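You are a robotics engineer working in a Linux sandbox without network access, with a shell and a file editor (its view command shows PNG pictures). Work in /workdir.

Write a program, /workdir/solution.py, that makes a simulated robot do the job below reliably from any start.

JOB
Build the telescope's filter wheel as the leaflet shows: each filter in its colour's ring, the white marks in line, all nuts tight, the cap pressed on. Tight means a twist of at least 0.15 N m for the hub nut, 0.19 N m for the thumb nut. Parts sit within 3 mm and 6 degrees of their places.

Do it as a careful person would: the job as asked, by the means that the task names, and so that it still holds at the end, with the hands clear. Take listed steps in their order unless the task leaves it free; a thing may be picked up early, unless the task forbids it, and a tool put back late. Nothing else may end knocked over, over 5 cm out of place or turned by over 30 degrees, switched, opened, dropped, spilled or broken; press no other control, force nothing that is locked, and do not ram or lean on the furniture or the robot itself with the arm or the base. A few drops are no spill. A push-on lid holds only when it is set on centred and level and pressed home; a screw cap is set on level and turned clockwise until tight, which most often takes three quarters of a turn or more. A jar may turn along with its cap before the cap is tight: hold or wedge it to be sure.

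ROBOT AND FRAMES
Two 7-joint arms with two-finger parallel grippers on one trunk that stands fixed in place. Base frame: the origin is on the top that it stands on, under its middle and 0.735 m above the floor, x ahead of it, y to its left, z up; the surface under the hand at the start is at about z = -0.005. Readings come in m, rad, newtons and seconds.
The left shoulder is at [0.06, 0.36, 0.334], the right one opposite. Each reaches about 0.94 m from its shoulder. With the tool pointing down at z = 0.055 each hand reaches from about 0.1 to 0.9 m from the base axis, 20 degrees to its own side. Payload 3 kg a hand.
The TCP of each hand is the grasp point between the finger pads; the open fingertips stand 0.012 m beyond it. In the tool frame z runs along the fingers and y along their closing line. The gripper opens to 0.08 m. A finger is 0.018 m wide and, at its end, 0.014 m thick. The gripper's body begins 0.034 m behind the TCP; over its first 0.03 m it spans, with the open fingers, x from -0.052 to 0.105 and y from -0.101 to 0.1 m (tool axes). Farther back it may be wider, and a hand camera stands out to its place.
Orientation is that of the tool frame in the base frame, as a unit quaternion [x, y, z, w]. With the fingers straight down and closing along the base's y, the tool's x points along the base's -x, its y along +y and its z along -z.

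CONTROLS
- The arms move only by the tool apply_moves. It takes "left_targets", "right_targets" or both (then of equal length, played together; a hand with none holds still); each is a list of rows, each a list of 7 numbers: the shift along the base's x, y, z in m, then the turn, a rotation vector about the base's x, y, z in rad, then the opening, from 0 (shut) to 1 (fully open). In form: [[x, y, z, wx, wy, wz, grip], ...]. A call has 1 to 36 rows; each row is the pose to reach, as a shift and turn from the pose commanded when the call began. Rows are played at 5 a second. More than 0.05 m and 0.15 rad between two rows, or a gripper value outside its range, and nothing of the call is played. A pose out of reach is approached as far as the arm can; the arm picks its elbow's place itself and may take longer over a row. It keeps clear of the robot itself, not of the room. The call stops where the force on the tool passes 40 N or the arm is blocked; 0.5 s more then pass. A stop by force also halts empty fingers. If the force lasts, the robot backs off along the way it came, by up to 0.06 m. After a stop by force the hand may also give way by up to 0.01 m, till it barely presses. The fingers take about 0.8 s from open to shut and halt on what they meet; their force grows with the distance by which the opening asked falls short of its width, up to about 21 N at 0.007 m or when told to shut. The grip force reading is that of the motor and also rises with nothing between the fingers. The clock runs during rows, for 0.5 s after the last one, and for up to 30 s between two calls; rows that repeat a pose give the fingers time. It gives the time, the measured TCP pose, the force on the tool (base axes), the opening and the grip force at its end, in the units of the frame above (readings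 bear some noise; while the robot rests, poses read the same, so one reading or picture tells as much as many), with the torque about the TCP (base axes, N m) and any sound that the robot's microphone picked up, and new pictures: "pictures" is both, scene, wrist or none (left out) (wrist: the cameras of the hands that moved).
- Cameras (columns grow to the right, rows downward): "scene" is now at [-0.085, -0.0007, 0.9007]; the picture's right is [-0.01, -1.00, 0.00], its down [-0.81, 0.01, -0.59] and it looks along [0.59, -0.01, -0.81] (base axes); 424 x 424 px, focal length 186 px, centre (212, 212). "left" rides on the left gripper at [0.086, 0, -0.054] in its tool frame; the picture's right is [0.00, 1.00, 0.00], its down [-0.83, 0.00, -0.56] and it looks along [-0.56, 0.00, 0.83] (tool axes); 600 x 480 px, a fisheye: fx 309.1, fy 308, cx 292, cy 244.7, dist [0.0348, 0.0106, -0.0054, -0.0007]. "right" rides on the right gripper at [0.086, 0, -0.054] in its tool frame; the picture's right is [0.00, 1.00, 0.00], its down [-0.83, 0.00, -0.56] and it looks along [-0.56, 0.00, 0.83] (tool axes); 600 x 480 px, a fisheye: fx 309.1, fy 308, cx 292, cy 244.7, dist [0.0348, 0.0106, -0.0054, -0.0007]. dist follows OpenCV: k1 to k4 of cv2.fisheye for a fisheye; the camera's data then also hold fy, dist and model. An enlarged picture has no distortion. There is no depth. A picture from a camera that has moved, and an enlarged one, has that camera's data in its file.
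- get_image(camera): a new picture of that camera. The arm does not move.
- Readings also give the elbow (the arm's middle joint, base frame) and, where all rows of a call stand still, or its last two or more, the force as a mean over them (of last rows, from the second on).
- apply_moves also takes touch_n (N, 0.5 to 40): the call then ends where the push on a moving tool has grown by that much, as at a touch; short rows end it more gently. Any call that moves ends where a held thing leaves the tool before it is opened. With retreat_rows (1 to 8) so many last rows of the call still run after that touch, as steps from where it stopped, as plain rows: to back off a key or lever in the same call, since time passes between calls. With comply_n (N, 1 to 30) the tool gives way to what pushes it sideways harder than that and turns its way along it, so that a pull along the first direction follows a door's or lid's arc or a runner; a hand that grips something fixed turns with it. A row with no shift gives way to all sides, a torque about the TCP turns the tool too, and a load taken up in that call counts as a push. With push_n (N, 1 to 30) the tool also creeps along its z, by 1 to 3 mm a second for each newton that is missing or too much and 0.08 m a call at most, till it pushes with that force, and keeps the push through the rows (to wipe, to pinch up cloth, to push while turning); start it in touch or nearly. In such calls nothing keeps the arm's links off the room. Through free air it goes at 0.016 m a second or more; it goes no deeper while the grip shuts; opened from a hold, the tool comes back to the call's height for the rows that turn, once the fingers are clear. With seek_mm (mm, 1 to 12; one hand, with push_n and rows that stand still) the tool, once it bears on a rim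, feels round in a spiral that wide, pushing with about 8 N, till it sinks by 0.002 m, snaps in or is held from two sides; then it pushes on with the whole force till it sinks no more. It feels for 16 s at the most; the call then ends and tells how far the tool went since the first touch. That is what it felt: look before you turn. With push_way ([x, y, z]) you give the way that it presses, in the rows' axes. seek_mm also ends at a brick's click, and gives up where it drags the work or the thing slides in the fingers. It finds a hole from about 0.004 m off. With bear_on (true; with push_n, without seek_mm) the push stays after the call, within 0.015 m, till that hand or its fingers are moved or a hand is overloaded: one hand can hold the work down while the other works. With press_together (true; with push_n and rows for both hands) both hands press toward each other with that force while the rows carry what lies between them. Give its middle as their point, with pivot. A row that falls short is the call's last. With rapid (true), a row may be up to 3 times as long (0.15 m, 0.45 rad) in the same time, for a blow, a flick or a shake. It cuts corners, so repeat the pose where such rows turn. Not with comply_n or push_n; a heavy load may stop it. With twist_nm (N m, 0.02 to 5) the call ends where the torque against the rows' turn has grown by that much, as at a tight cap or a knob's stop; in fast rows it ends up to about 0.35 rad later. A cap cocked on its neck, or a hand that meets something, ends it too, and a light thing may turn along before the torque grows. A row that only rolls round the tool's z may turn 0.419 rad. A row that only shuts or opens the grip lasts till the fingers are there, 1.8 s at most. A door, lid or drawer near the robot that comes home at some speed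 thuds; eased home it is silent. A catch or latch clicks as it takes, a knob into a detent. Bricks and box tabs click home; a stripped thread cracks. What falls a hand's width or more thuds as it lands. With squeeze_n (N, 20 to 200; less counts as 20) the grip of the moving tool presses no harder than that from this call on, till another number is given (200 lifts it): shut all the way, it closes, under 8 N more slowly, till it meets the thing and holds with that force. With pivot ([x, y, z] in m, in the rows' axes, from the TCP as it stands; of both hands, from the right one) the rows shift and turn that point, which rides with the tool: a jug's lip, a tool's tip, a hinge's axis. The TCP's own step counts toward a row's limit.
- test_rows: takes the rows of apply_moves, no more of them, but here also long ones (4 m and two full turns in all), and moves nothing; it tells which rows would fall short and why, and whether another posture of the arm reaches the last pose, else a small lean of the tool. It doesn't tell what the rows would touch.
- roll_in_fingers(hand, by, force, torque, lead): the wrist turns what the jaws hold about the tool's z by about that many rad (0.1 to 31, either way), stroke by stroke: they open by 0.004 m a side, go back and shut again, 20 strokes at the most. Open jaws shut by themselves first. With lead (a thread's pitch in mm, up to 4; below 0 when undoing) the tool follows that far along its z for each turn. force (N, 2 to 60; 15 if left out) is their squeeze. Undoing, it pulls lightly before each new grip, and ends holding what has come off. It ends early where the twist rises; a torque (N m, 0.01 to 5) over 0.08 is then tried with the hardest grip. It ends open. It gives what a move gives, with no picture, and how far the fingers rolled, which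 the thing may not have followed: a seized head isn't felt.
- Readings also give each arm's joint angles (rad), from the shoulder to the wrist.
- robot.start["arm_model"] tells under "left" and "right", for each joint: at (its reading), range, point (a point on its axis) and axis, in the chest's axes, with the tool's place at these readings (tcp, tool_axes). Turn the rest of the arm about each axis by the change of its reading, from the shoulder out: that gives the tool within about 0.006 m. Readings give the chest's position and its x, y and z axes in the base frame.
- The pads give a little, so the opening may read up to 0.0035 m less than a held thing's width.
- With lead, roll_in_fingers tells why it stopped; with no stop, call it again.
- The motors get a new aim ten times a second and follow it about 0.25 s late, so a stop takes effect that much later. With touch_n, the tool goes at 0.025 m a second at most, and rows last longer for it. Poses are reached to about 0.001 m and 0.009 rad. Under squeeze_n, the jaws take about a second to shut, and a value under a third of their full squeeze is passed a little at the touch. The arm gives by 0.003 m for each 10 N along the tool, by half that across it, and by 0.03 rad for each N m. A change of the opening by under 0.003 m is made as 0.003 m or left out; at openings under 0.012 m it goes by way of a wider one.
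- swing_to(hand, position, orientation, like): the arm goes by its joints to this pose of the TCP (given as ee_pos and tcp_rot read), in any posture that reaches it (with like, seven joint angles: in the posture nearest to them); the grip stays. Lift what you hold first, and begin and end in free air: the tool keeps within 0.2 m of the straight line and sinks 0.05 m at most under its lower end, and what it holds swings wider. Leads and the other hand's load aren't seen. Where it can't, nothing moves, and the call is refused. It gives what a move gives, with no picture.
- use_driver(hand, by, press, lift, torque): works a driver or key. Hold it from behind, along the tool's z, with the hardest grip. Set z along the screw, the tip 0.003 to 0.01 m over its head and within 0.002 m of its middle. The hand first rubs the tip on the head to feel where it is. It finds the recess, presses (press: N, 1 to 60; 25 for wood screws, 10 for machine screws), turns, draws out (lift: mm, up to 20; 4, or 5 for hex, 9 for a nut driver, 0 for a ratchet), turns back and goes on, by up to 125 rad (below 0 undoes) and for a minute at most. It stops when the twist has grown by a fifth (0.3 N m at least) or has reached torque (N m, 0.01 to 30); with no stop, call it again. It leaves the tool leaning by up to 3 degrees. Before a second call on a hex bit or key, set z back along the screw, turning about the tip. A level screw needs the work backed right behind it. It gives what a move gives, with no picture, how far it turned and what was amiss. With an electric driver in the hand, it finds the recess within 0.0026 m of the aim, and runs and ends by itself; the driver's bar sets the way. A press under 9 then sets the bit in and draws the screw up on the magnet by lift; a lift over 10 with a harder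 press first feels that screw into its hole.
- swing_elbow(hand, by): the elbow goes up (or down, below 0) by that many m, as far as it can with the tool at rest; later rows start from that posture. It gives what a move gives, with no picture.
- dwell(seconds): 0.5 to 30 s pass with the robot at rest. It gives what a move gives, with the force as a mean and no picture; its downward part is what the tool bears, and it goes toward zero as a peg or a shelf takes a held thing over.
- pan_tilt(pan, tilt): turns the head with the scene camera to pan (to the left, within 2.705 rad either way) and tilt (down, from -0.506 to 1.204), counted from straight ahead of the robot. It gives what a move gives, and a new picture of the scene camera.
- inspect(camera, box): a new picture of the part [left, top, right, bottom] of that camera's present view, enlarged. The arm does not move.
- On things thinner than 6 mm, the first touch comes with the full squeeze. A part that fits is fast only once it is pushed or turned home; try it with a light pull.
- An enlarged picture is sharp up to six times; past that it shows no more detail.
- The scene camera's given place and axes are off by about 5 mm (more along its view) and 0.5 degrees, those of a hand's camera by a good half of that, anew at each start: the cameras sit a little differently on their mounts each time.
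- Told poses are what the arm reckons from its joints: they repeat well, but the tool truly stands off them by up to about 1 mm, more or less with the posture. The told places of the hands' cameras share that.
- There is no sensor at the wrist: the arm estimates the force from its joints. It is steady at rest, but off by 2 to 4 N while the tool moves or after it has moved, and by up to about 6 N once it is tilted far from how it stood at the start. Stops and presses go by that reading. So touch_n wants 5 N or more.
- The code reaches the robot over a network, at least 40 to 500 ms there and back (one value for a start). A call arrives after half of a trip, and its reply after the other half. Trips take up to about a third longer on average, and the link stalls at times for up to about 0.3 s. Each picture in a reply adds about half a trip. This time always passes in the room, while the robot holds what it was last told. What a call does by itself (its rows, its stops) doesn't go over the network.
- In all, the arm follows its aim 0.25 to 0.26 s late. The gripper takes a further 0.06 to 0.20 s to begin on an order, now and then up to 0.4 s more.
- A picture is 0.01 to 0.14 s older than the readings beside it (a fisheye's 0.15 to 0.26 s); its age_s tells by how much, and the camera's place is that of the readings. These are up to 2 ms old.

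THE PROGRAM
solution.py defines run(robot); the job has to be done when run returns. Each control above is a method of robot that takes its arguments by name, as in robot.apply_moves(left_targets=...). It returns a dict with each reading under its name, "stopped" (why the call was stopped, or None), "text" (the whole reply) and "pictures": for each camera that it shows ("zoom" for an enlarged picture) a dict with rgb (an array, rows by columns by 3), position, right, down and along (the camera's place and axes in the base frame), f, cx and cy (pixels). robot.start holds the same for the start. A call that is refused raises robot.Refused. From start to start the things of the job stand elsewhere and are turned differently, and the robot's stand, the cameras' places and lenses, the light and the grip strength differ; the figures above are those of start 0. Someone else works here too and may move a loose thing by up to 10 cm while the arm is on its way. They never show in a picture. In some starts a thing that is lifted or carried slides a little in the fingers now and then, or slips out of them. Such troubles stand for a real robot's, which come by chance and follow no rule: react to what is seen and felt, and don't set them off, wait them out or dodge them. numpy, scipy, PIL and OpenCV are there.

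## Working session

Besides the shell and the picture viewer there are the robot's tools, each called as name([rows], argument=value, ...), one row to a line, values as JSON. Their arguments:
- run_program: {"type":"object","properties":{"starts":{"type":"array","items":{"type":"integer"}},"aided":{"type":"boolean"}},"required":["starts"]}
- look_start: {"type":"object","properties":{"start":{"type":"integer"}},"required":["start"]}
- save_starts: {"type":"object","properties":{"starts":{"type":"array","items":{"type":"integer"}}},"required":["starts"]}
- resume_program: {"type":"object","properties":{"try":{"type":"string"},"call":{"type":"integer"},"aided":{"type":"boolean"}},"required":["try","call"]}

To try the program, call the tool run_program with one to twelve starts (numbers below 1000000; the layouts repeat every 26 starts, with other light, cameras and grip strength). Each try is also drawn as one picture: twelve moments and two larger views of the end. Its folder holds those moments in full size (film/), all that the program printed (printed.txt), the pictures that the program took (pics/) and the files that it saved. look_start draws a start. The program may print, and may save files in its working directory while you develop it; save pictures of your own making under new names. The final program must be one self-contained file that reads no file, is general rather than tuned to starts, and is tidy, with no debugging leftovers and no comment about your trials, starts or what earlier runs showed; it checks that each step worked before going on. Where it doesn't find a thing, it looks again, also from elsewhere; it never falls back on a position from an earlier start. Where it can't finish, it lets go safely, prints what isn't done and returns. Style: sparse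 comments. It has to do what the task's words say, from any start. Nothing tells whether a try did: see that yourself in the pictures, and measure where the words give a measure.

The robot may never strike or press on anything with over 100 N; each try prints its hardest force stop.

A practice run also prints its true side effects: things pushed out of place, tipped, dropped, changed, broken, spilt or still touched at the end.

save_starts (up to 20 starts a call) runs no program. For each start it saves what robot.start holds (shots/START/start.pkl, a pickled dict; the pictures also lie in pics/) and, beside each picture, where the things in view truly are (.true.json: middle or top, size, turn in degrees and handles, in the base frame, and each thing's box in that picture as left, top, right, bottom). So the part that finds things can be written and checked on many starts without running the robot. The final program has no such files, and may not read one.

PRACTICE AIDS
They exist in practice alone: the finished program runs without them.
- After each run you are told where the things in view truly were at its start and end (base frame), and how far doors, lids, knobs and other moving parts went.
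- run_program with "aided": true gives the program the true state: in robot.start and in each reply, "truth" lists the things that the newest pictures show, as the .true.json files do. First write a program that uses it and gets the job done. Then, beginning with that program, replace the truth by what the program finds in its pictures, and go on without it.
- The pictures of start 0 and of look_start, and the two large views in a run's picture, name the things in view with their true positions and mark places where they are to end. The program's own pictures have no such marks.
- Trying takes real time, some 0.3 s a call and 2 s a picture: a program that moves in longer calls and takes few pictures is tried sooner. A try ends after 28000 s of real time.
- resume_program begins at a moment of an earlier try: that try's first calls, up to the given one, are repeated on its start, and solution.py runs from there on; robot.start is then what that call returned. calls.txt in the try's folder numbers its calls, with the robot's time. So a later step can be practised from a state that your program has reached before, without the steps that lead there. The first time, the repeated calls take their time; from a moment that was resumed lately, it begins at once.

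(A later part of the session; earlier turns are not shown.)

```bash
cd /workdir && wc -l src/*.py && cat src/10_head.py src/20_shapes.py src/30_vision.py
```

```text
   90 src/10_head.py
  107 src/20_shapes.py
  277 src/30_vision.py
  214 src/40_arm.py
  190 src/50_bench.py
  213 src/60_finder.py
  407 src/70_job.py
 1498 total
"""Builds the solar filter wheel: wheel, hub nut, six filters, cover, two thumb nuts, dust cap.

Parts are found by fitting their edges to pictures of the hand cameras, whose mounts are measured
first. Each part is looked at before it is gripped, in the fingers, and again in its seat.
Lengths are in metres; a pose is a 4 x 4 matrix, and a part's origin is the middle of its foot.
"""
import contextlib
import copy
import itertools

import cv2
import numpy as np
from scipy.spatial.transform import Rotation

TURN = 2 * np.pi
UP = np.array([0.0, 0.0, 1.0])


class Setback(Exception):
    """A step did not work out; it may be tried again after a new look."""


class DeadEnd(Exception):
    """The job can't be finished."""


# ---------------------------------------------------------------- poses

def frame(position=(0, 0, 0), turn=(0, 0, 0)):
    pose = np.eye(4)
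    pose[:3, :3] = cv2.Rodrigues(np.array(turn, float))[0]
    pose[:3, 3] = position
    return pose


def level(x, y, z, yaw=0.0):
    return frame((x, y, z), (0, 0, yaw))


def shifted(pose, shift):
    return frame(shift) @ pose


def spun(pose, yaws):
    return np.array([pose @ level(0, 0, 0, yaw) for yaw in yaws])


def inverse(pose):
    return np.linalg.inv(pose)


def carry(pose, points):
    return np.asarray(points) @ pose[:3, :3].T + pose[:3, 3]


def turn_between(start, end):
    return Rotation.from_matrix(end[:3, :3] @ start[:3, :3].T).as_rotvec()


def nudged(pose, shift, turn):
    """The pose shifted, and turned about its own origin, in the outer axes."""
    result = frame(turn=turn) @ pose
    result[:3, 3] = pose[:3, 3] + shift
    return result


def yaw_of(pose):
    return np.arctan2(pose[1, 0], pose[0, 0])


def lean_of(pose):
    return np.arccos(np.clip(pose[2, 2], -1, 1))


def wrap(angle):
    return (angle + np.pi) % TURN - np.pi


def norm(vectors):
    return np.linalg.norm(vectors, axis=-1)


def unit(vectors):
    return vectors / (norm(vectors)[..., None] + 1e-12)


def heading(angle):
    return np.array([np.cos(angle), np.sin(angle), 0.0])


# ---------------------------------------------------------------- shapes of the parts

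class Shape:
    """What a kind of part looks like, and where it is gripped.

    edges: samples (point, tangent). solids: upright cylinders (x, y, radius, foot, top) that hide
    what is behind them; hull adds those that only take up room. paint: (points, colour) pairs.
    folds: how often its outline repeats in a turn, 0 if it is round. width: that of its handle.
    tips: how far the fingertips stay over its foot. underside: edges that show only from below.
    """

    def __init__(self, edges, solids=(), hull=(), paint=(), folds=0, width=0.0, tips=0.0, underside=()):
        self.edges, self.all_edges = np.vstack(edges), np.vstack([*edges, *underside])
        self.solids, self.hull = list(solids), [*solids, *hull]
        self.paint, self.folds, self.width, self.tips = paint, folds, width, tips
        self.radius, self.height = norm(self.edges[:, :2]).max(), self.edges[:, 2].max()


def circle(radius, z, count, centre=(0, 0), arc=(0, TURN)):
    angle = arc[0] + (np.arange(count) + 0.5) / count * (arc[1] - arc[0])
    cos, sin, zero = np.cos(angle), np.sin(angle), np.zeros(count)
    return np.stack([centre[0] + radius * cos, centre[1] + radius * sin, zero + z, -sin, cos, zero], 1)


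def line(start, end, count):
    start, end = np.array(start, float), np.array(end, float)
    points = np.linspace(start, end, count + 2)[1:-1]
    return np.hstack([points, np.tile(unit(end - start), (count, 1))])


def white_mark(half_width, base, tip, z):
    corners = [(-half_width, base, z), (half_width, base, z), (0, tip, z)]
    return [line(corners[i - 1], corners[i], 12) for i in range(3)]


def eared_outline(z):
    body, ear = 0.078, 0.011
    half = np.arccos((body - ear) / STUD_X)
    edges = []
    for side in (0, np.pi):
        stud = STUD_X * heading(side)
        edges += [circle(body, z, 30, arc=(side + half, side + np.pi - half)),
                  circle(ear, z, 10, stud, (side - half, side + half))]
        edges += [line(body * heading(a) + z * UP, stud + ear * heading(a) + z * UP, 14)
                  for a in (side - half, side + half)]
    return edges


def ears(foot, top):
    return [(k * STUD_X, 0, 0.078 - 0.067 * abs(k), foot, top) for k in (-1, -0.85, -0.6, -0.3, 0.3, 0.6, 0.85, 1)]


def nut_shape(height):
    return Shape([circle(0.003, height, 30), circle(0.0129, height - 0.00055, 60),
                  circle(0.0129, height - 0.0086, 60)],
                 [(0, 0, 0.013, height - 0.0086, height)], width=0.026, tips=height - 0.009,
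                 underside=[circle(0.003, 0, 20), circle(0.0065, 0, 30)])


def on_sheet(across, up):
    return np.array([-0.5 * up, across, 0.007 + 0.866 * up])


STUD_X = 0.092
STUDS = [(STUD_X, 0), (-STUD_X, 0)]
TUBE = (0, 0.05)
INDEX_PIN = 0.026 * heading(-TURN / 6)
COLOURS = ("blue", "purple", "black", "red", "yellow", "green")
RINGS = [0.05 * heading(TURN * (k + 0.5) / 6) for k in range(6)]
SPINDLE_TOP, STUD_TOP, HUB_TOP, PLATE_TOP, TUBE_TOP = 0.046, 0.0485, 0.021, 0.0145, 0.0326
WHEEL_SEAT, COVER_SEAT, CAP_SEAT = 0.014, 0.0202, 0.0208

HOUSING = Shape(
    [circle(0.0308, 0.01385, 80), circle(0.0739, 0.0198, 80), circle(0.078, 0.0198, 60),
     circle(0.01335, 0.011, 30, TUBE), circle(0.002, SPINDLE_TOP, 10),
     *(circle(0.002, STUD_TOP, 10, stud) for stud in STUDS),
     *(circle(0.007, 0.032, 14, stud) for stud in STUDS),
     *white_mark(0.0087, -0.0818, -0.0942, 0.0186), *eared_outline(0.011)],
    [(0, 0, 0.078, 0, 0.011), (0, 0, 0.004, 0, 0.033), (0, 0, 0.003, 0, SPINDLE_TOP),
     *((*stud, 0.007, 0, 0.032) for stud in STUDS), *((*stud, 0.003, 0, STUD_TOP) for stud in STUDS)],
    hull=[(0, 0, 0.078, 0, 0.02), *ears(0, 0.011), *((x, -0.089, 0.015, 0, 0.0186) for x in (-0.008, 0.008))],
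    paint=[(circle(0.052, 0.011, 40), "black")], folds=2)
WHEEL = Shape(
    [circle(0.0715, 0.006, 90), circle(0.0042, HUB_TOP, 20), circle(0.00367, 0.006, 20, INDEX_PIN),
     *(circle(0.0197, 0.006, 40, ring) for ring in RINGS)],
    [(0, 0, 0.0715, 0, 0.006), (0, 0, 0.013, 0, HUB_TOP)],
    paint=[(circle(0.0177, 0.006, 24, ring), colour) for ring, colour in zip(RINGS, COLOURS)],
    folds=6, width=0.026, tips=0.008)
COVER = Shape(
    [*eared_outline(PLATE_TOP), *white_mark(0.0089, -0.0617, -0.0744, PLATE_TOP),
     *(circle(0.00333, PLATE_TOP, 16, stud) for stud in STUDS), circle(0.019, 0.0335, 30),
     circle(0.0155, TUBE_TOP, 36, TUBE), circle(0.01315, TUBE_TOP, 36, TUBE)],
    [(0, 0, 0.078, 0, PLATE_TOP), (0, 0, 0.019, 0, 0.0343), (*TUBE, 0.0158, 0, TUBE_TOP),
     *ears(PLATE_TOP - 0.003, PLATE_TOP)],
    paint=[(circle(0.058, PLATE_TOP, 40), "red")], folds=2, width=0.041, tips=0.017)
FILTER = Shape([circle(0.0119, 0.016, 50), circle(0.016, 0.0155, 60), circle(0.016, 0.0064, 60)],
               [(0, 0, 0.016, 0.0064, 0.016), (0, 0, 0.014, 0, 0.016)], width=0.032, tips=0.008,
               underside=[circle(0.0119, 0, 50), circle(0.0138, 0, 50)])
CAP = Shape([circle(0.0175, 0.014, 30), circle(0.01835, 0.0132, 70), circle(0.01835, 0.0005, 70)],
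            [(0, 0, 0.01835, 0.0005, 0.014)], width=0.037, tips=0.002, underside=[circle(0.0162, 0, 60)])
HUB_NUT, THUMB_NUT = nut_shape(0.011), nut_shape(0.013)

SHEET_HALF, SHEET_LENGTH, STAND_DEPTH = 0.21, 0.297, 0.195
SHEET_CORNERS = [on_sheet(side * SHEET_HALF, top * SHEET_LENGTH) for side, top in ((-1, 0), (1, 0), (1, 1), (-1, 1))]
LEAFLET = Shape([line(SHEET_CORNERS[k - 1], SHEET_CORNERS[k], 40) for k in range(4)])


# ---------------------------------------------------------------- pictures

def behind_cylinders(points, eye, solids, margin):
    hidden = np.zeros(len(points), bool)
    rays = eye - points
    for x, y, radius, foot, top in solids:
        enter, leave = np.sort(([[foot - min(margin, 0)], [top + margin]] - points[:, 2]) / (rays[:, 2] + 1e-9), 0)
        enter = np.maximum(enter, 0)
        to_axis = (x, y) - points[:, :2]
        nearest = np.clip((to_axis * rays[:, :2]).sum(1) / (norm(rays[:, :2]) ** 2 + 1e-12), enter, leave)
        hidden |= (leave > 0) & (norm(rays[:, :2] * nearest[:, None] - to_axis) < radius + margin)
    return hidden


def behind_box(points, eye, low, high):
    rays = points - eye + 1e-12
    first, second = (np.array(low) - eye) / rays, (np.array(high) - eye) / rays
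    enter, leave = np.minimum(first, second).max(-1), np.maximum(first, second).min(-1)
    return (enter < leave) & (enter < 1) & (leave > 0)


class Camera:
    """A hand camera where it stands: told pose, measured error of the mount, lens, and the hand."""

    def __init__(self, lens, told, mount, tool, gap):
        self.lens, self.told, self.mount, self.tool, self.gap = lens, told, mount, tool, gap
        self.screens, self.white = [], np.ones(3)

    @property
    def pose(self):
        return self.told @ self.mount

    @property
    def eye(self):
        return self.pose[:3, 3]

    def project(self, points):
        x, y, z = np.moveaxis(carry(inverse(self.pose), points), -1, 0)
        lens = self.lens
        if lens.get("model") == "fisheye":
            off_axis = np.hypot(x, y) + 1e-12
            angle = np.minimum(np.arctan2(off_axis, z), 1.4)
            scale = angle * np.polyval([*lens["dist"][::-1], 1], angle ** 2) / off_axis
        else:
            scale = 1 / np.maximum(z, 1e-4)
        return np.stack([lens["cx"] - 0.5 + lens["f"] * scale * x,
                         lens["cy"] - 0.5 + lens.get("fy", lens["f"]) * scale * y], -1)

    def sees(self, points):
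        """Which points lie in the picture, and neither behind the hand nor behind a screen."""
        pixels = self.project(points)
        size = np.array(self.lens["rgb"].shape[1::-1])
        seen = ((pixels > 3) & (pixels < size - 4)).all(-1)
        seen &= unit(points - self.eye) @ self.pose[:3, 2] > np.cos(1.04)
        to_tool = inverse(self.tool)
        local, eye = carry(to_tool, points), carry(to_tool, self.eye)
        seen &= ~behind_box(local, eye, (-0.03, -0.11, -0.1), (0.026, 0.11, -0.032))
        for side in (-1, 1):
            inner = self.gap / 2 + 0.0005
            for thick, front in ((0.018, 0.013), (0.03, -0.008)):
                seen &= ~behind_box(local, eye, (-0.012, side * inner, -0.04),
                                    (0.012, side * (inner + thick), front))
        for shape, pose in self.screens:
            back = inverse(pose)
            seen &= ~behind_cylinders(carry(back, points), carry(back, self.eye), shape.solids, 0.0015)
        return seen


class Shot(Camera):
    def __init__(self, picture, mount, tool, gap):
        told = frame(picture["position"])
        told[:3, :3] = np.stack([picture["right"], picture["down"], picture["along"]], 1)
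        super().__init__(picture, told, mount, tool, gap)
        self.image = cv2.GaussianBlur(np.asarray(picture["rgb"], np.float32), (0, 0), 0.8)

    def colours(self, points):
        """The picture at a grid of points (rows by columns by 3)."""
        pixels = self.project(points).astype(np.float32)
        return cv2.remap(self.image, pixels, None, cv2.INTER_LINEAR, borderMode=cv2.BORDER_REPLICATE)

    def facing_edges(self, shape, pose):
        eye = carry(inverse(pose), self.eye)
        edges = shape.edges if eye[2] > 0 else shape.all_edges
        edges = edges[~behind_cylinders(edges[:, :3], eye, shape.solids, -0.0006)]
        return np.hstack([carry(pose, edges[:, :3]), edges[:, 3:] @ pose[:3, :3].T])

    def visible_edges(self, shape, pose):
        edges = self.facing_edges(shape, pose)
        return edges[self.sees(edges[:, :3])]

    def edge_map(self, grid):
        """The strength and direction of the picture's edges, redrawn on a level grid."""
        view = 22 * np.sqrt(self.colours(grid) + 12)
        seen = self.sees(grid.reshape(-1, 3)).reshape(grid.shape[:2])
        along_x, along_y = (cv2.Sobel(view, cv2.CV_32F, *order) / 4 for order in ((0, 1), (1, 0)))
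        field = np.dstack([(along_x ** 2 - along_y ** 2).sum(2), (2 * along_x * along_y).sum(2)])
        field *= (seen / ((along_x ** 2 + along_y ** 2).sum(2) + 25 ** 2))[..., None]
        return cv2.GaussianBlur(field, (0, 0), 0.8)

    def stencil(self, shape, pose, centre, half, step):
        """What a shape would give in an edge map round centre."""
        edges = self.facing_edges(shape, pose)
        rays = edges[:, :3] - self.eye
        cells = np.rint((self.eye + rays * (centre[2] - self.eye[2]) / rays[:, 2:] - centre)[:, :2] / step)
        inside = (np.abs(cells) <= half).all(1)
        x, y, _ = unit(edges[:, 3:] - rays * edges[:, 5:] / rays[:, 2:])[inside].T
        stencil = np.zeros((2 * half + 1, 2 * half + 1, 2), np.float32)
        np.add.at(stencil, tuple(cells[inside].astype(int).T + half), np.stack([y * y - x * x, -2 * x * y], 1))
        return stencil


def edge_offsets(shot, shape, pose, reach):
    """For each visible edge sample: how far across the line of sight the picture has that edge."""
    edges = shot.visible_edges(shape, pose)
    points, tangents = edges[:, :3], edges[:, 3:]
    pixel = norm(pose[:3, 3] - shot.eye) / shot.lens["f"]
    if not len(points):
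        return points, points, np.zeros(0), np.zeros(0), pixel
    across = unit(np.cross(points - shot.eye, tangents))
    step = max(reach / 10, 0.5 * pixel)
    ticks = np.arange(-12, 13)
    grid = points[:, None] + across[:, None] * (ticks * step)[:, None]
    profile = sum(shot.colours(grid + k * pixel * tangents[:, None]) for k in (-3, -1, 1, 3)) / 4
    profile = 22 * np.sqrt(profile + 12)
    slope = norm(profile[:, 2:] - profile[:, :-2]) * max(1.0, pixel / step)
    before, middle, after = slope[:, :-2], slope[:, 1:-1], slope[:, 2:]
    peaks = middle * (middle >= before) * (middle > after)
    best = np.arange(len(points)), np.argmax(np.sqrt(peaks) * np.exp(-0.5 * (ticks[2:-2] / 8) ** 2), 1)
    between = 0.5 * (before - after)[best] / ((before - 2 * middle + after)[best] - 1e-6)
    offsets = (best[1] - 10 + np.clip(between, -0.5, 0.5)) * step
    return points, across, offsets, np.clip((peaks[best] - 4) / 12, 0, 1), pixel


RESTING = (0.02, 0.02, 0.0001, 1e-5, 1e-5, 0.2)
LEVEL = (0.02, 0.02, 0.005, 0.001, 0.001, 0.2)
NEARBY = (0.003, 0.003, 0.0003, 0.05, 0.05, 0.05)
LOOSE = (0.01, 0.01, 0.01, 0.1, 0.1, 0.1)


def fit(shots, shape, pose, spread, reach, calibrate=False):
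    """The pose at which the shape's edges meet those in the shots, and the share that do.

    spread is the trust in the given pose (shift, then turn). With calibrate, the error of the
    shots' common mount is fitted too.
    """
    prior = np.r_[spread, [0.003] * 3, [0.006] * 3, [0.0002] * (3 * len(shots))]
    prior[6:12] *= 1 if calibrate else 1e-6
    prior[12:] *= 1 if len(shots) > 1 else 1e-6
    total = np.zeros(len(prior))
    start, mount, share = pose, shots[0].mount, 0.0
    for window in np.geomspace(reach, 0.0005, 7):
        slopes, misses, weights, scales = [], [], [], []
        for k, shot in enumerate(shots):
            own = slice(12 + 3 * k, 15 + 3 * k)
            points, across, offsets, weight, pixel = edge_offsets(shot, shape, shifted(pose, total[own]), window)
            slope = np.zeros((len(points), len(prior)))
            slope[:, :3] = slope[:, own] = across
            slope[:, 3:6] = np.cross(points - pose[:3, 3], across)
            slope[:, 6:9] = -across @ shot.pose[:3, :3]
            slope[:, 9:12] = -np.cross(points - shot.eye, across) @ shot.pose[:3, :3]
            slopes.append(slope)
            misses.append(offsets)
            weights.append(weight)
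            scales.append(np.full(len(points), max(window / 4, 0.7 * pixel)))
        slope, miss, weight, scale = (np.concatenate(x) for x in (slopes, misses, weights, scales))
        if len(miss) < 20:
            return pose, 0.0
        change = np.zeros(len(prior))
        for _ in range(6):
            rest = (miss - slope @ change) / scale
            trust = weight / (1 + rest ** 2) / (2 * scale) ** 2
            change = np.linalg.solve(slope.T @ (slope * trust[:, None]) + np.diag(prior ** -2),
                                     slope.T @ (trust * miss) - total / prior ** 2)
        total += change
        pose = nudged(start, total[:3], total[3:6])
        share = np.mean((np.abs(rest) < 2) & (weight > 0.1))
        if calibrate:
            for shot in shots:
                shot.mount = mount @ frame(total[6:9], total[9:12])
    return pose, share


def sweep(shots, shape, poses, span, step):
    """Yields the poses, shifted level within span, at which the edges match; the best first, with its score."""
    centre = np.r_[poses[0][:2, 3], np.median(carry(poses[0], shape.edges[:, :3])[:, 2])]
    half = int((shape.radius + 0.012) / step)
    steps = np.arange(-round(span / step) - half, round(span / step) + half + 1) * step
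    shifts = np.stack(np.meshgrid(steps, steps, [0.0], indexing="ij"), -1)[:, :, 0]
    maps = [shot.edge_map(centre + shifts) for shot in shots]
    scores = np.dstack([sum(cv2.matchTemplate(edge_map, shot.stencil(shape, pose, centre, half, step), cv2.TM_CCORR)
                            for shot, edge_map in zip(shots, maps)) for pose in poses])
    best, scores, shifts = scores.argmax(2), scores.max(2), shifts[half:-half, half:-half]
    while scores.max() > 0:
        cell = np.unravel_index(scores.argmax(), scores.shape)
        found = shifted(poses[best[cell]], shifts[cell])
        yield found, scores[cell] / sum(max(len(shot.visible_edges(shape, found)), 0.3 * len(shape.edges))
                                        for shot in shots)
        scores[norm(shifts - shifts[cell]) < 1.5 * shape.radius] = 0


def match(shot, shape, pose, span=0.012):
    """The pose of a level part near the given one, and how well it shows there (0 to 1)."""
    poses = spun(pose, np.linspace(-0.16, 0.16, 11) if shape.folds else [0])
    pose, score = next(sweep([shot], shape, poses, span, 0.0013 if shape.folds else 0.0007), (pose, 0.0))
    pose, share = fit([shot], shape, pose, LEVEL if shape.folds else RESTING, 0.002)
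    return pose, (score + share) / 2


def attitudes(shape):
    """The ways in which a part may lie after a fall, as poses round its middle."""
    leans = (0, 0.2, 0.4) if shape.folds else np.linspace(0, np.pi, 9)
    yaws = np.arange(0, TURN / shape.folds, 0.087) if shape.folds else [0]
    return [pose for lean in leans for way in np.linspace(0, TURN, round(1 + 16 * np.sin(lean)), endpoint=False)
            for pose in spun(frame(turn=lean * heading(way)) @ frame(-shape.height / 2 * UP), yaws)]


def match_fallen(shots, shape, middle, span):
    """Poses of a part that may lie anyhow and on other things, with their quality; the best first."""
    step, ways = 0.003 if shape.folds else 0.0013, attitudes(shape)
    guesses = [guess for height in shape.height / 2 + np.arange(0, 0.05, 0.004) for guess in
               itertools.islice(sweep(shots, shape, shifted(ways, middle + height * UP), span, step), 3)]
    overturned = frame((0, 0, shape.height), (np.pi, 0, 0))
    variants = spun(np.eye(4), np.arange(shape.folds) * TURN / shape.folds) if shape.folds else [np.eye(4), overturned]
    found = []
    for rough, _ in sorted(guesses, key=lambda guess: -guess[1])[:12]:
        for variant in variants:
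            pose, share = fit(shots, shape, rough @ variant, LOOSE, 0.004)
            _, score = next(sweep(shots, shape, [pose], 0, step / 2), (pose, 0.0))
            found.append((pose, (score + share) / 2))
    return sorted(found, key=lambda guess: -guess[1])


TINTS = {"blue": (221, 0.58), "purple": (270, 0.45), "black": (0, 0.03),
         "red": (1, 0.62), "yellow": (46, 0.7), "green": (135, 0.52)}


def colour_at(shot, points):
    points = points[shot.sees(points)]
    if not len(points):
        return None
    hue, saturation, _ = cv2.cvtColor(shot.colours(points[None]) / np.float32(shot.white), cv2.COLOR_RGB2HSV)[0].T
    tint = (saturation * np.exp(1j * np.radians(hue)))[saturation >= np.percentile(saturation, 35)].mean()
    return min(TINTS, key=lambda name: abs(tint - TINTS[name][1] * np.exp(1j * np.radians(TINTS[name][0]))))


def colour_of(shot, shape, pose):
    """The colour of a small round part, from the near side of its wall and the face that shows."""
    _, _, radius, foot, top = shape.solids[0]
    x, y, z = carry(inverse(pose), shot.eye)
    near, far = (top, foot) if z > 0 else (foot, top)
    wall = circle(radius, (far + 2 * near) / 3, 20, arc=np.arctan2(y, x) + np.array([-1, 1]))
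    return colour_at(shot, carry(pose, np.vstack([wall, circle(radius - 0.002, near, 24)])[:, :3]))


def paint_share(shot, shape, pose):
    return np.mean([colour_at(shot, carry(pose, spots[:, :3])) == colour for spots, colour in shape.paint])


def find_leaflet(shot, table):
    """The leaflet's pose, by its pattern of paper and drawings, and how well its outline shows."""
    marks = [(y, up, -1.0) for y in (-0.134, 0, 0.134) for up in (0.045, 0.135, 0.215)]
    marks += [(y, up, 1.0) for y in (-0.19, -0.067, 0.06, 0.192) for up in (0.06, 0.105, 0.145, 0.24)]
    marks += [(y, up, -0.5) for y in (-0.232, 0.232) for up in (0.02, 0.08, 0.14)]
    marks += [(y, up, tone) for y in (-0.065, 0.065, 0.19) for up, tone in ((-0.02, -0.5), (0.02, 1.0))]
    points, tones = np.array([on_sheet(y, up) for y, up, _ in marks]), np.array(marks)[:, 2]
    places = np.array(list(itertools.product(np.arange(0.15, 0.7, 0.012), np.arange(-0.5, 0.5, 0.012), [table])))
    guesses = []
    for yaw in np.arange(-0.6, 0.6, 0.06):
        grid = places[:, None] + carry(level(0, 0, 0, yaw), points)
        seen = shot.sees(grid.reshape(-1, 3)).reshape(grid.shape[:2])
        light, tone = (seen * (x - (seen * x).sum(1, keepdims=True) / (seen.sum(1, keepdims=True) + 1e-9))
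                       for x in (np.log(shot.colours(grid).min(2) + 40), tones))
        scores = (light * tone).sum(1) / (norm(light) + 0.3)
        guesses.append((scores.max(), level(*places[scores.argmax()], yaw)))
    return fit([shot], LEAFLET, max(guesses, key=lambda guess: guess[0])[1], LEVEL, 0.02)
```

```bash
cd /workdir && cat src/40_arm.py src/50_bench.py
```

```text
# ---------------------------------------------------------------- arms

def hand_pose(position, yaw, tilt=0.0):
    """Fingers down and the camera toward the robot, turned by yaw; tilt raises the camera's side."""
    return level(*position, yaw) @ frame(turn=(0, np.pi + tilt, 0))


def block(low, high, step):
    return np.array(list(itertools.product(
        *(np.linspace(a, b, 2 + int(abs(b - a) / step)) for a, b in zip(low, high)))))


FULL_GAP, FINGERTIP, PAD_HALF = 0.08, 0.012, 0.009
CREEP_PER_NEWTON = 0.00047
FINGER = np.vstack([block((-PAD_HALF, 0, -0.008), (PAD_HALF, 0.014, FINGERTIP), 0.012),
                    block((-0.01, 0.028, -0.034), (0.01, 0.028, -0.018), 0.015)])
PALM = np.vstack([block((-0.02, -0.098, -0.034), (0.02, 0.098, -0.034), 0.012)[::2],
                  block((-0.025, -0.098, -0.09), (0.025, 0.098, -0.06), 0.1),
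                  block((0.065, -0.012, -0.075), (0.1, 0.012, -0.04), 0.02),
                  block((-0.048, -0.03, -0.08), (-0.035, 0.03, -0.048), 0.04)])


def hand_points(opening):
    """Points on the hand in the tool's frame, and how much room each one needs."""
    finger = FINGER + (0, opening / 2, 0)
    return np.vstack([finger, finger * (1, -1, 1), PALM]), np.repeat([0, 0.008], [2 * len(FINGER), len(PALM)])


class Arm:
    def __init__(self, robot, side):
        self.robot, self.side = robot, side
        start = robot.start
        model = start["arm_model"][side]
        chest, rest = frame(start["chest position"]), frame(model["tcp"])
        chest[:3, :3], rest[:3, :3] = np.transpose(start["chest axes"]), np.transpose(model["tool_axes"])
        self.rest_tool, self.rest_joints = chest @ rest, np.array(model["at"])
        self.pivots, self.axes = carry(chest, model["point"]), unit(model["axis"] @ chest[:3, :3].T)
        self.limits = np.transpose(model["range"]) + [[0.12], [-0.12]]
        self.limits[0, 3] = 0.6
        self.shoulder = self.pivots[0]
        self.outward = np.sign(self.shoulder[1])
        self.heard = ""
        self.read(start)
        self.aim, self.opening, self.still = self.tool, FULL_GAP, False
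        self.mount, self.lens, self.white = np.eye(4), start["pictures"][side], np.ones(3)
        self.lens_in_tool = inverse(self.tool) @ Shot(self.lens, self.mount, self.tool, self.gap).told
        self.held = self.hold = None
        self.table, self.berth = -0.005, 0.0

    def read(self, reply):
        position, turn, self.gap, self.moment, self.elbow, self.joints = (
            np.array(reply[f"{self.side}_{name}"])
            for name in ("ee_pos", "tcp_rot", "finger_gap", "moment", "elbow", "joint angles"))
        self.tool = frame(position, Rotation.from_quat(turn).as_rotvec())
        self.heard += " ".join(line for line in reply["text"].splitlines() if line.startswith("heard"))
        self.still = False
        return reply

    # -- geometry

    def bearing(self, point):
        return np.arctan2(point[1] - self.shoulder[1], point[0] - self.shoulder[0])

    def stretch(self, point):
        return norm(np.asarray(point)[..., :2] - self.shoulder[:2])

    def middle_yaw(self, point):
        return self.bearing(point) + self.outward * self.limits[:, 6].mean()

    def wrist_yaw(self, pose):
        """The hand's yaw, counted on without a jump over the whole range of the wrist."""
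        middle = self.middle_yaw(pose[:3, 3])
        return middle + wrap(np.arctan2(-pose[0, 1], pose[1, 1]) - middle)

    def chain(self, joints):
        """Tool poses, joint points and joint axes for rows of joint angles."""
        link = np.tile(np.eye(4), (len(joints), 1, 1))
        pivots, axes = [], []
        for pivot, axis, angle in zip(self.pivots, self.axes, (joints - self.rest_joints).T):
            pivots.append(link[:, :3, :3] @ pivot + link[:, :3, 3])
            axes.append(link[:, :3, :3] @ axis)
            step = np.tile(np.eye(4), (len(joints), 1, 1))
            step[:, :3, :3] = Rotation.from_rotvec(angle[:, None] * axis).as_matrix()
            step[:, :3, 3] = pivot - step[:, :3, :3] @ pivot
            link = link @ step
        return link @ self.rest_tool, np.stack(pivots, 1), np.stack(axes, 1)

    def postures(self, poses):
        """For each pose: whether the arm reaches it with its elbow on top, and with which angles."""
        poses = np.asarray(poses)
        joints = np.tile([0, 0.5, 0, 1.7, 0, 1.0, 0], (len(poses), 1))
        bearings = self.bearing(poses[:, :3, 3].T)
        joints[:, 0] = -self.outward * bearings
        joints[:, 6] = self.outward * ([self.wrist_yaw(pose) for pose in poses] - bearings)
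        for _ in range(16):
            tools, pivots, axes = self.chain(joints)
            turns = Rotation.from_matrix(poses[:, :3, :3] @ tools[:, :3, :3].swapaxes(1, 2)).as_rotvec()
            miss = np.hstack([poses[:, :3, 3] - tools[:, :3, 3], 0.3 * turns])
            slopes = np.dstack([np.cross(axes, tools[:, None, :3, 3] - pivots), 0.3 * axes])
            slopes[:, 2] = 0
            step = np.linalg.solve(slopes @ slopes.swapaxes(1, 2) + 1e-4 * np.eye(7), slopes @ miss[..., None])[..., 0]
            joints = np.clip(joints + step / np.maximum(1, norm(step) / 0.7)[:, None], *self.limits)
        return norm(miss) < 0.0005, joints

    def bulk(self, joints):
        """Balls that cover wrist, forearm and elbow: their middles for each posture, and their radii."""
        tools, pivots, axes = self.chain(joints)
        wrist, elbow = pivots[:, 5], pivots[:, 3]
        forearm = axes[:, 4] * np.sign(((elbow - wrist) * axes[:, 4]).sum(1))[:, None]
        balls = [(tools[:, :3, 3] - back * tools[:, :3, 2], 0.05) for back in (0.11, 0.16, 0.21, 0.25)]
        balls += [(wrist + back * forearm + aside * axes[:, 5], 0.035 if back else 0.052)
                  for aside in (-0.075, 0, 0.075) for back in (0, 0.06, 0.11, 0.16)]
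        balls += [(wrist + back * forearm, 0.064) for back in (0.2, 0.26, 0.32)]
        balls += [(elbow + aside * axes[:, 3], 0.062) for aside in (-0.06, 0, 0.06)]
        middles, radii = zip(*balls)
        return np.stack(middles, 1), np.array(radii) + self.berth

    # -- moves

    def glide(self, start, end, step=0.045):
        """Poses on the straight way from start to end, turning the way that the wrist allows."""
        first, last = self.wrist_yaw(start), self.wrist_yaw(end)
        upright = level(0, 0, 0, -first) @ start
        upright[:3, 3] = 0
        lean = turn_between(upright, level(0, 0, 0, -last) @ end)
        shift = end[:3, 3] - start[:3, 3]
        count = 1 + int(max(norm(shift) / step, (abs(last - first) + norm(lean)) / 0.14))
        return [level(*start[:3, 3] + k * shift, first + k * (last - first)) @ frame(turn=k * lean) @ upright
                for k in np.arange(1, count + 1) / count]

    def play(self, poses, **options):
        """Moves through the poses and tells whether that was stopped.

        Rows count from the commanded pose, which is never told: aim is kept as an estimate of it.
        """
        for first in range(0, len(poses), 20):
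            batch = poses[first:first + 20]
            rows = [[*pose[:3, 3] - self.aim[:3, 3], *turn_between(self.aim, pose), self.opening / FULL_GAP]
                    for pose in batch]
            reply = self.read(self.robot.apply_moves(**{f"{self.side}_targets": np.round(rows, 6).tolist()}, **options))
            shift, turn = self.tool[:3, 3] - batch[-1][:3, 3], turn_between(batch[-1], self.tool)
            if "push_n" in options and not reply["stopped"]:
                self.aim = shifted(batch[-1], (shift[2] - CREEP_PER_NEWTON * options["push_n"]) * UP)
            elif reply["stopped"] or norm(shift) > 0.002 or norm(turn) > 0.03:
                self.aim = self.tool
            else:
                share = 0.4 if norm(rows[-1][:3]) > 0.01 else 0.0
                self.aim = nudged(batch[-1], share * shift, share * turn)
            if "leant on" in reply["text"]:
                self.berth += 0.012
                raise Setback("the arm touched something")
            if reply["stopped"]:
                return True
        return False

    def move(self, pose, step=0.03, **options):
        start = shifted(self.aim, (self.tool - self.aim)[2, 3] * UP)
        return self.play(self.glide(start, pose, step), **options)

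    def home_in(self, pose):
        """Comes down to a pose in short steps, taking out what the tool strays from their line."""
        for height in (0.003, 0.002, 0.001, 0.0):
            self.play(self.glide(self.aim, shifted(pose, height * UP)))
            self.aim = shifted(self.aim, (self.tool - self.aim)[:3, 3] * (0.6, 0.6, 0))

    def rise(self, height, step=0.02, **options):
        return self.move(shifted(self.aim, height * UP), step, **options)

    def feel_down(self, pose):
        """Goes to the pose and on till something is touched; gives how far above the pose that was."""
        self.move(shifted(pose, -0.004 * UP), 0.003, touch_n=7)
        return self.tool[2, 3] - pose[2, 3]

    def press(self, force, rows=8, **options):
        self.play([self.aim] * rows, push_n=force, push_way=[0, 0, -1], **options)

    def open_to(self, opening):
        self.opening = min(float(opening), FULL_GAP)
        self.read(self.robot.apply_moves(**{f"{self.side}_targets": [[0.0] * 6 + [self.opening / FULL_GAP]]}))

    def raise_elbow(self):
        reached, joints = self.postures([self.tool])
        if reached[0] and norm(self.chain(joints)[1][0, 3] - self.elbow) > 0.06:
            self.read(self.robot.swing_elbow(hand=self.side, by=0.2))

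    def settle(self):
        if not self.still:
            self.read(self.robot.dwell(seconds=0.5))
        self.still = True

    # -- pictures

    def camera(self, tool):
        camera = Camera(self.lens, tool @ self.lens_in_tool, self.mount, tool, self.gap)
        camera.screens = [(self.held.shape, tool @ self.hold)] if self.held else []
        return camera

    def shoot(self, point=None, radius=None):
        """A picture of the hand's camera, enlarged to the given radius round a point if that fits."""
        self.settle()
        camera = self.camera(self.tool)
        half = np.inf if point is None else self.lens["f"] * np.arctan(radius / norm(point - camera.eye))
        if half < 190:
            size = np.array(self.lens["rgb"].shape[1::-1])
            middle = np.clip(camera.project(point), half, size - half)
            box = [int(edge) for edge in (*middle - half, *middle + half)]
            picture = self.robot.inspect(camera=self.side, box=box)["pictures"]["zoom"]
        else:
            picture = self.robot.get_image(camera=self.side)["pictures"][self.side]
        shot = Shot(picture, self.mount, self.tool, self.gap)
        shot.screens, shot.white = camera.screens, self.white
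        return shot


# ---------------------------------------------------------------- the bench: what is where, and room to move

class Part:
    """A part, where it was last seen, and its seat on the part that carries it.

    entry: the height over the seat at which it can first touch; proud: at which it comes to rest.
    """

    def __init__(self, name, shape, colour=None, base=None, seat=(0, 0, 0), entry=0.0, proud=0.0):
        self.name, self.shape, self.colour = name, shape, colour
        self.base, self.seat, self.entry, self.proud = base, frame(seat), entry, proud
        self.is_nut, self.hover = shape in (HUB_NUT, THUMB_NUT), 0.1 if shape.folds else 0.075
        self.pose, self.missed, self.turned = np.eye(4), 0, 0.0
        self.known = self.felt = self.fell = False
        self.seated = self.done = base is None

    @property
    def goal(self):
        return self.base.pose @ self.seat

    def stands_on(self, table):
        return abs(self.pose[2, 3] - table) < 0.004 and lean_of(self.pose) < 0.06


CARRY_HEIGHT = 0.068
YAWS = np.arange(24) * TURN / 24
GRIP_PLAY, RELEASE_PLAY = 0.012, 0.005

# Grips as (tilt against the part's axis, how far the pads stop short of it), the best first.
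UPRIGHT = [(0.0, 0.0)]
FITTING = UPRIGHT + [(0.15, 0.0), (0.3, 0.0)]
FETCHING = FITTING + [(0.45, 0.0), (0.6, 0.0), (0.75, 0.0), (0.85, 0.0), (0.65, 0.004), (0.7, 0.007)]
SIDEWAYS = [(TURN / 4 + tilt, 0.0) for tilt in (-0.15, 0.0, 0.2)]
OVERTURNED = [(np.pi + tilt, 0.0) for tilt in (0.0, 0.25, 0.5)]


def grip_on(shape, yaw, tilt, short=0.0):
    """The tool's pose in the frame of a part that it grips with the ends of its pads."""
    corner = PAD_HALF * (abs(np.cos(tilt)) + abs(np.sin(tilt)))
    if np.cos(tilt) > 0.5:
        height = max(shape.tips - 0.6 * short, 0.0012) + corner
    else:
        height = shape.height - (0.002 + corner if np.cos(tilt) < -0.5 else 0.004)
    return hand_pose(height * UP + short * heading(yaw), yaw, tilt) @ frame((0, 0, PAD_HALF - FINGERTIP))


class Bench:
    def __init__(self, robot):
        self.arms = [Arm(robot, side) for side in ("left", "right")]
        self.leaflet = None
        self.housing = housing = Part("housing", HOUSING)
        self.wheel = wheel = Part("wheel", WHEEL, None, housing, WHEEL_SEAT * UP, SPINDLE_TOP - WHEEL_SEAT)
        self.cover = cover = Part("cover", COVER, None, housing, COVER_SEAT * UP, STUD_TOP - COVER_SEAT)
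        self.parts = [
            housing, wheel, Part("hub nut", HUB_NUT, "yellow", wheel, HUB_TOP * UP, 0.011, 0.006),
            *(Part(f"{colour} filter", FILTER, colour, wheel, ring, 0.006) for colour, ring in zip(COLOURS, RINGS)),
            cover,
            *(Part(f"thumb nut {k + 1}", THUMB_NUT, "yellow", cover, (*stud, PLATE_TOP), 0.014, 0.006)
              for k, stud in enumerate(STUDS)),
            Part("dust cap", CAP, "yellow", cover, (*TUBE, CAP_SEAT), TUBE_TOP - CAP_SEAT, 0.002)]

    def standing(self, but=None):
        held = [arm.held for arm in self.arms]
        return [part for part in self.parts if part.known and part is not but and part not in held]

    @property
    def top(self):
        """The uppermost large part of what is built up, by which all of that is seen."""
        return [part for part in self.parts if part.seated and part.shape.folds][-1]

    def joined(self, part):
        return [other for other in self.parts if other.seated] if part.seated else [part]

    def note(self, part, pose):
        change = pose @ inverse(part.pose)
        for other in self.joined(part):
            other.pose, other.known, other.missed = change @ other.pose, True, 0

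    def forget(self, part):
        for other in self.joined(part):
            other.known, other.felt = False, other.felt and other.fell

    def off_leaflet(self, points):
        if self.leaflet is None:
            return np.ones(np.shape(points)[:-1])
        x, y, z = np.moveaxis(carry(inverse(self.leaflet), points), -1, 0)
        profile = np.max([x, 0.866 * x + 0.5 * z - 0.004, z - SHEET_CORNERS[2][2], -STAND_DEPTH - x], 0)
        return np.hypot(np.maximum(profile, 0), np.maximum(np.abs(y) - SHEET_HALF, 0))

    @staticmethod
    def off_parts(points, things):
        """How far points are from (shape, pose) pairs; height counts fivefold, being better known."""
        room = np.ones(np.shape(points)[:-1])
        for shape, pose in things:
            local = carry(inverse(pose), points)
            for x, y, radius, _, top in shape.hull:
                aside = np.hypot(local[..., 0] - x, local[..., 1] - y) - radius
                beyond = np.maximum(local[..., 2] - top, -0.005 - local[..., 2])
                room = np.minimum(room, np.maximum(aside, 5 * beyond))
        return room

    def things(self, but=None):
        return [(part.shape, part.pose) for part in self.standing(but)]

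    def strain(self, arm, tools, opening, things, load=None):
        """How awkward each pose is for the arm; endless where it is out of reach or hits something."""
        reached, joints = arm.postures(tools)
        reached &= np.array(tools)[:, 1, 3] * arm.outward > -0.25
        local, needs = hand_points(opening)
        points = np.array([carry(tool, local) for tool in tools])
        room = np.minimum(self.off_parts(points, things), 6 * (points[..., 2] - min(other.table for other in self.arms)))
        room = (np.minimum(room, self.off_leaflet(points) - 0.012) - needs).min(1)
        middles, radii = arm.bulk(joints)
        clear = np.minimum(self.off_leaflet(middles) - 0.008, self.off_parts(middles - radii[:, None] * UP, things))
        room = np.minimum(room, (clear - radii).min(1) / 3)
        if load is not None:
            room = np.minimum(room, self.off_leaflet([carry(tool, load) for tool in tools]).min(1))
        cost = (np.maximum(0.01 - room, 0) / 0.004 + 2 * np.maximum(1.2 - joints[:, 3], 0)
                + 0.05 * (joints[:, 6] - arm.limits[:, 6].mean()) ** 2)
        return np.where(reached & (room > 0.002), cost, np.inf)

    def strain_now(self, arm, tools):
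        load = carry(arm.hold, arm.held.shape.edges[::4, :3]) if arm.held else None
        return self.strain(arm, tools, max(arm.gap, arm.opening), self.things(), load)

    def routes(self, arm, goal):
        """Ways to a pose over all parts: low ones first, straight or turning the hand on the way."""
        hang = -(arm.aim[:3, :3] @ arm.hold[:3, 3])[2] if arm.held else 0.018
        for extra in (0, 0.04, 0.09, 0.16, 0.25):
            start, end = (shifted(pose, max(0, arm.table + CARRY_HEIGHT + hang + extra - pose[2, 3]) * UP)
                          for pose in (arm.aim, goal))
            yield [start, end]
            halfway = (start[:3, 3] + end[:3, 3]) / 2
            middles = [np.r_[(arm.shoulder + stretch * heading(arm.bearing(halfway) + swing))[:2], halfway[2]]
                       for stretch in (0.48, 0.6, 0.72) for swing in (-0.4, 0, 0.4)]
            for middle in sorted(middles, key=lambda middle: norm(middle - halfway)):
                yield [start, *(shifted(pose, middle - pose[:3, 3]) for pose in (start, end)), end]

    def go(self, arm, goal):
        for route in self.routes(arm, goal):
            across = [pose for leg in zip(route, route[1:]) for pose in arm.glide(*leg, 0.04)]
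            if np.isfinite(self.strain_now(arm, across)).all():
                if arm.play(arm.glide(arm.aim, route[0], 0.03) + across + arm.glide(route[-1], goal, 0.03)):
                    raise Setback("the arm was stopped on its way")
                arm.raise_elbow()
                return
        raise Setback("there is no clear way")

    def park(self, arm):
        pose = hand_pose((0.52, 0.47 * arm.outward, 0.33), 0, 0.35)
        if norm(arm.aim[:3, 3] - pose[:3, 3]) > 0.02:
            self.go(arm, pose)

    def travel(self, arm, goal):
        for other in self.arms:
            if other is not arm:
                self.park(other)
        self.go(arm, goal)

    def grip_costs(self, arm, part, pose, grips, play):
        """The strain of each grip round a part, where the hand can also hover over it."""
        tools = pose @ grips
        costs = self.strain(arm, tools, part.shape.width + play, self.things(but=part) + [(part.shape, pose)])
        if np.isfinite(costs).any():
            hovering = shifted(tools, (arm.table + part.hover - pose[2, 3]) * UP)
            costs[np.isinf(self.strain(arm, hovering, part.shape.width + play, []))] = np.inf
        return costs

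    def plan_carry(self, part, start, end, kinds, arms=None):
        """The arm and grip that take a part most easily from one pose to another, or None."""
        least, plan = np.inf, None
        for rank, kind in enumerate(kinds):
            grips = np.array([grip_on(part.shape, yaw, *kind) for yaw in YAWS])
            for arm in (arms or self.arms) if rank < least else []:
                costs = rank + self.grip_costs(arm, part, start, grips, GRIP_PLAY)
                if np.isfinite(costs).any():
                    leaving = self.grip_costs(arm, part, end, grips, RELEASE_PLAY)
                    costs += 2 * (leaving if part.shape.folds else leaving.min())
                if costs.min() < least:
                    least, plan = costs.min(), (arm, grips[costs.argmin()])
        return plan

    def free_spots(self, part, near, table):
        """Poses on the table with room all round for a part, the nearest first."""
        spots = np.array(list(itertools.product(np.arange(0.3, 0.82, 0.02), np.arange(-0.46, 0.48, 0.02), [table])))
        room = np.minimum(self.off_parts(spots, self.things(but=part)), self.off_leaflet(spots) - 0.03)
        spots = spots[room > part.shape.radius + (0.012 if part.shape.folds else 0.025)]
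        return [level(*spot, yaw_of(near)) for spot in spots[np.argsort(norm(spots - near[:3, 3]))]]
```

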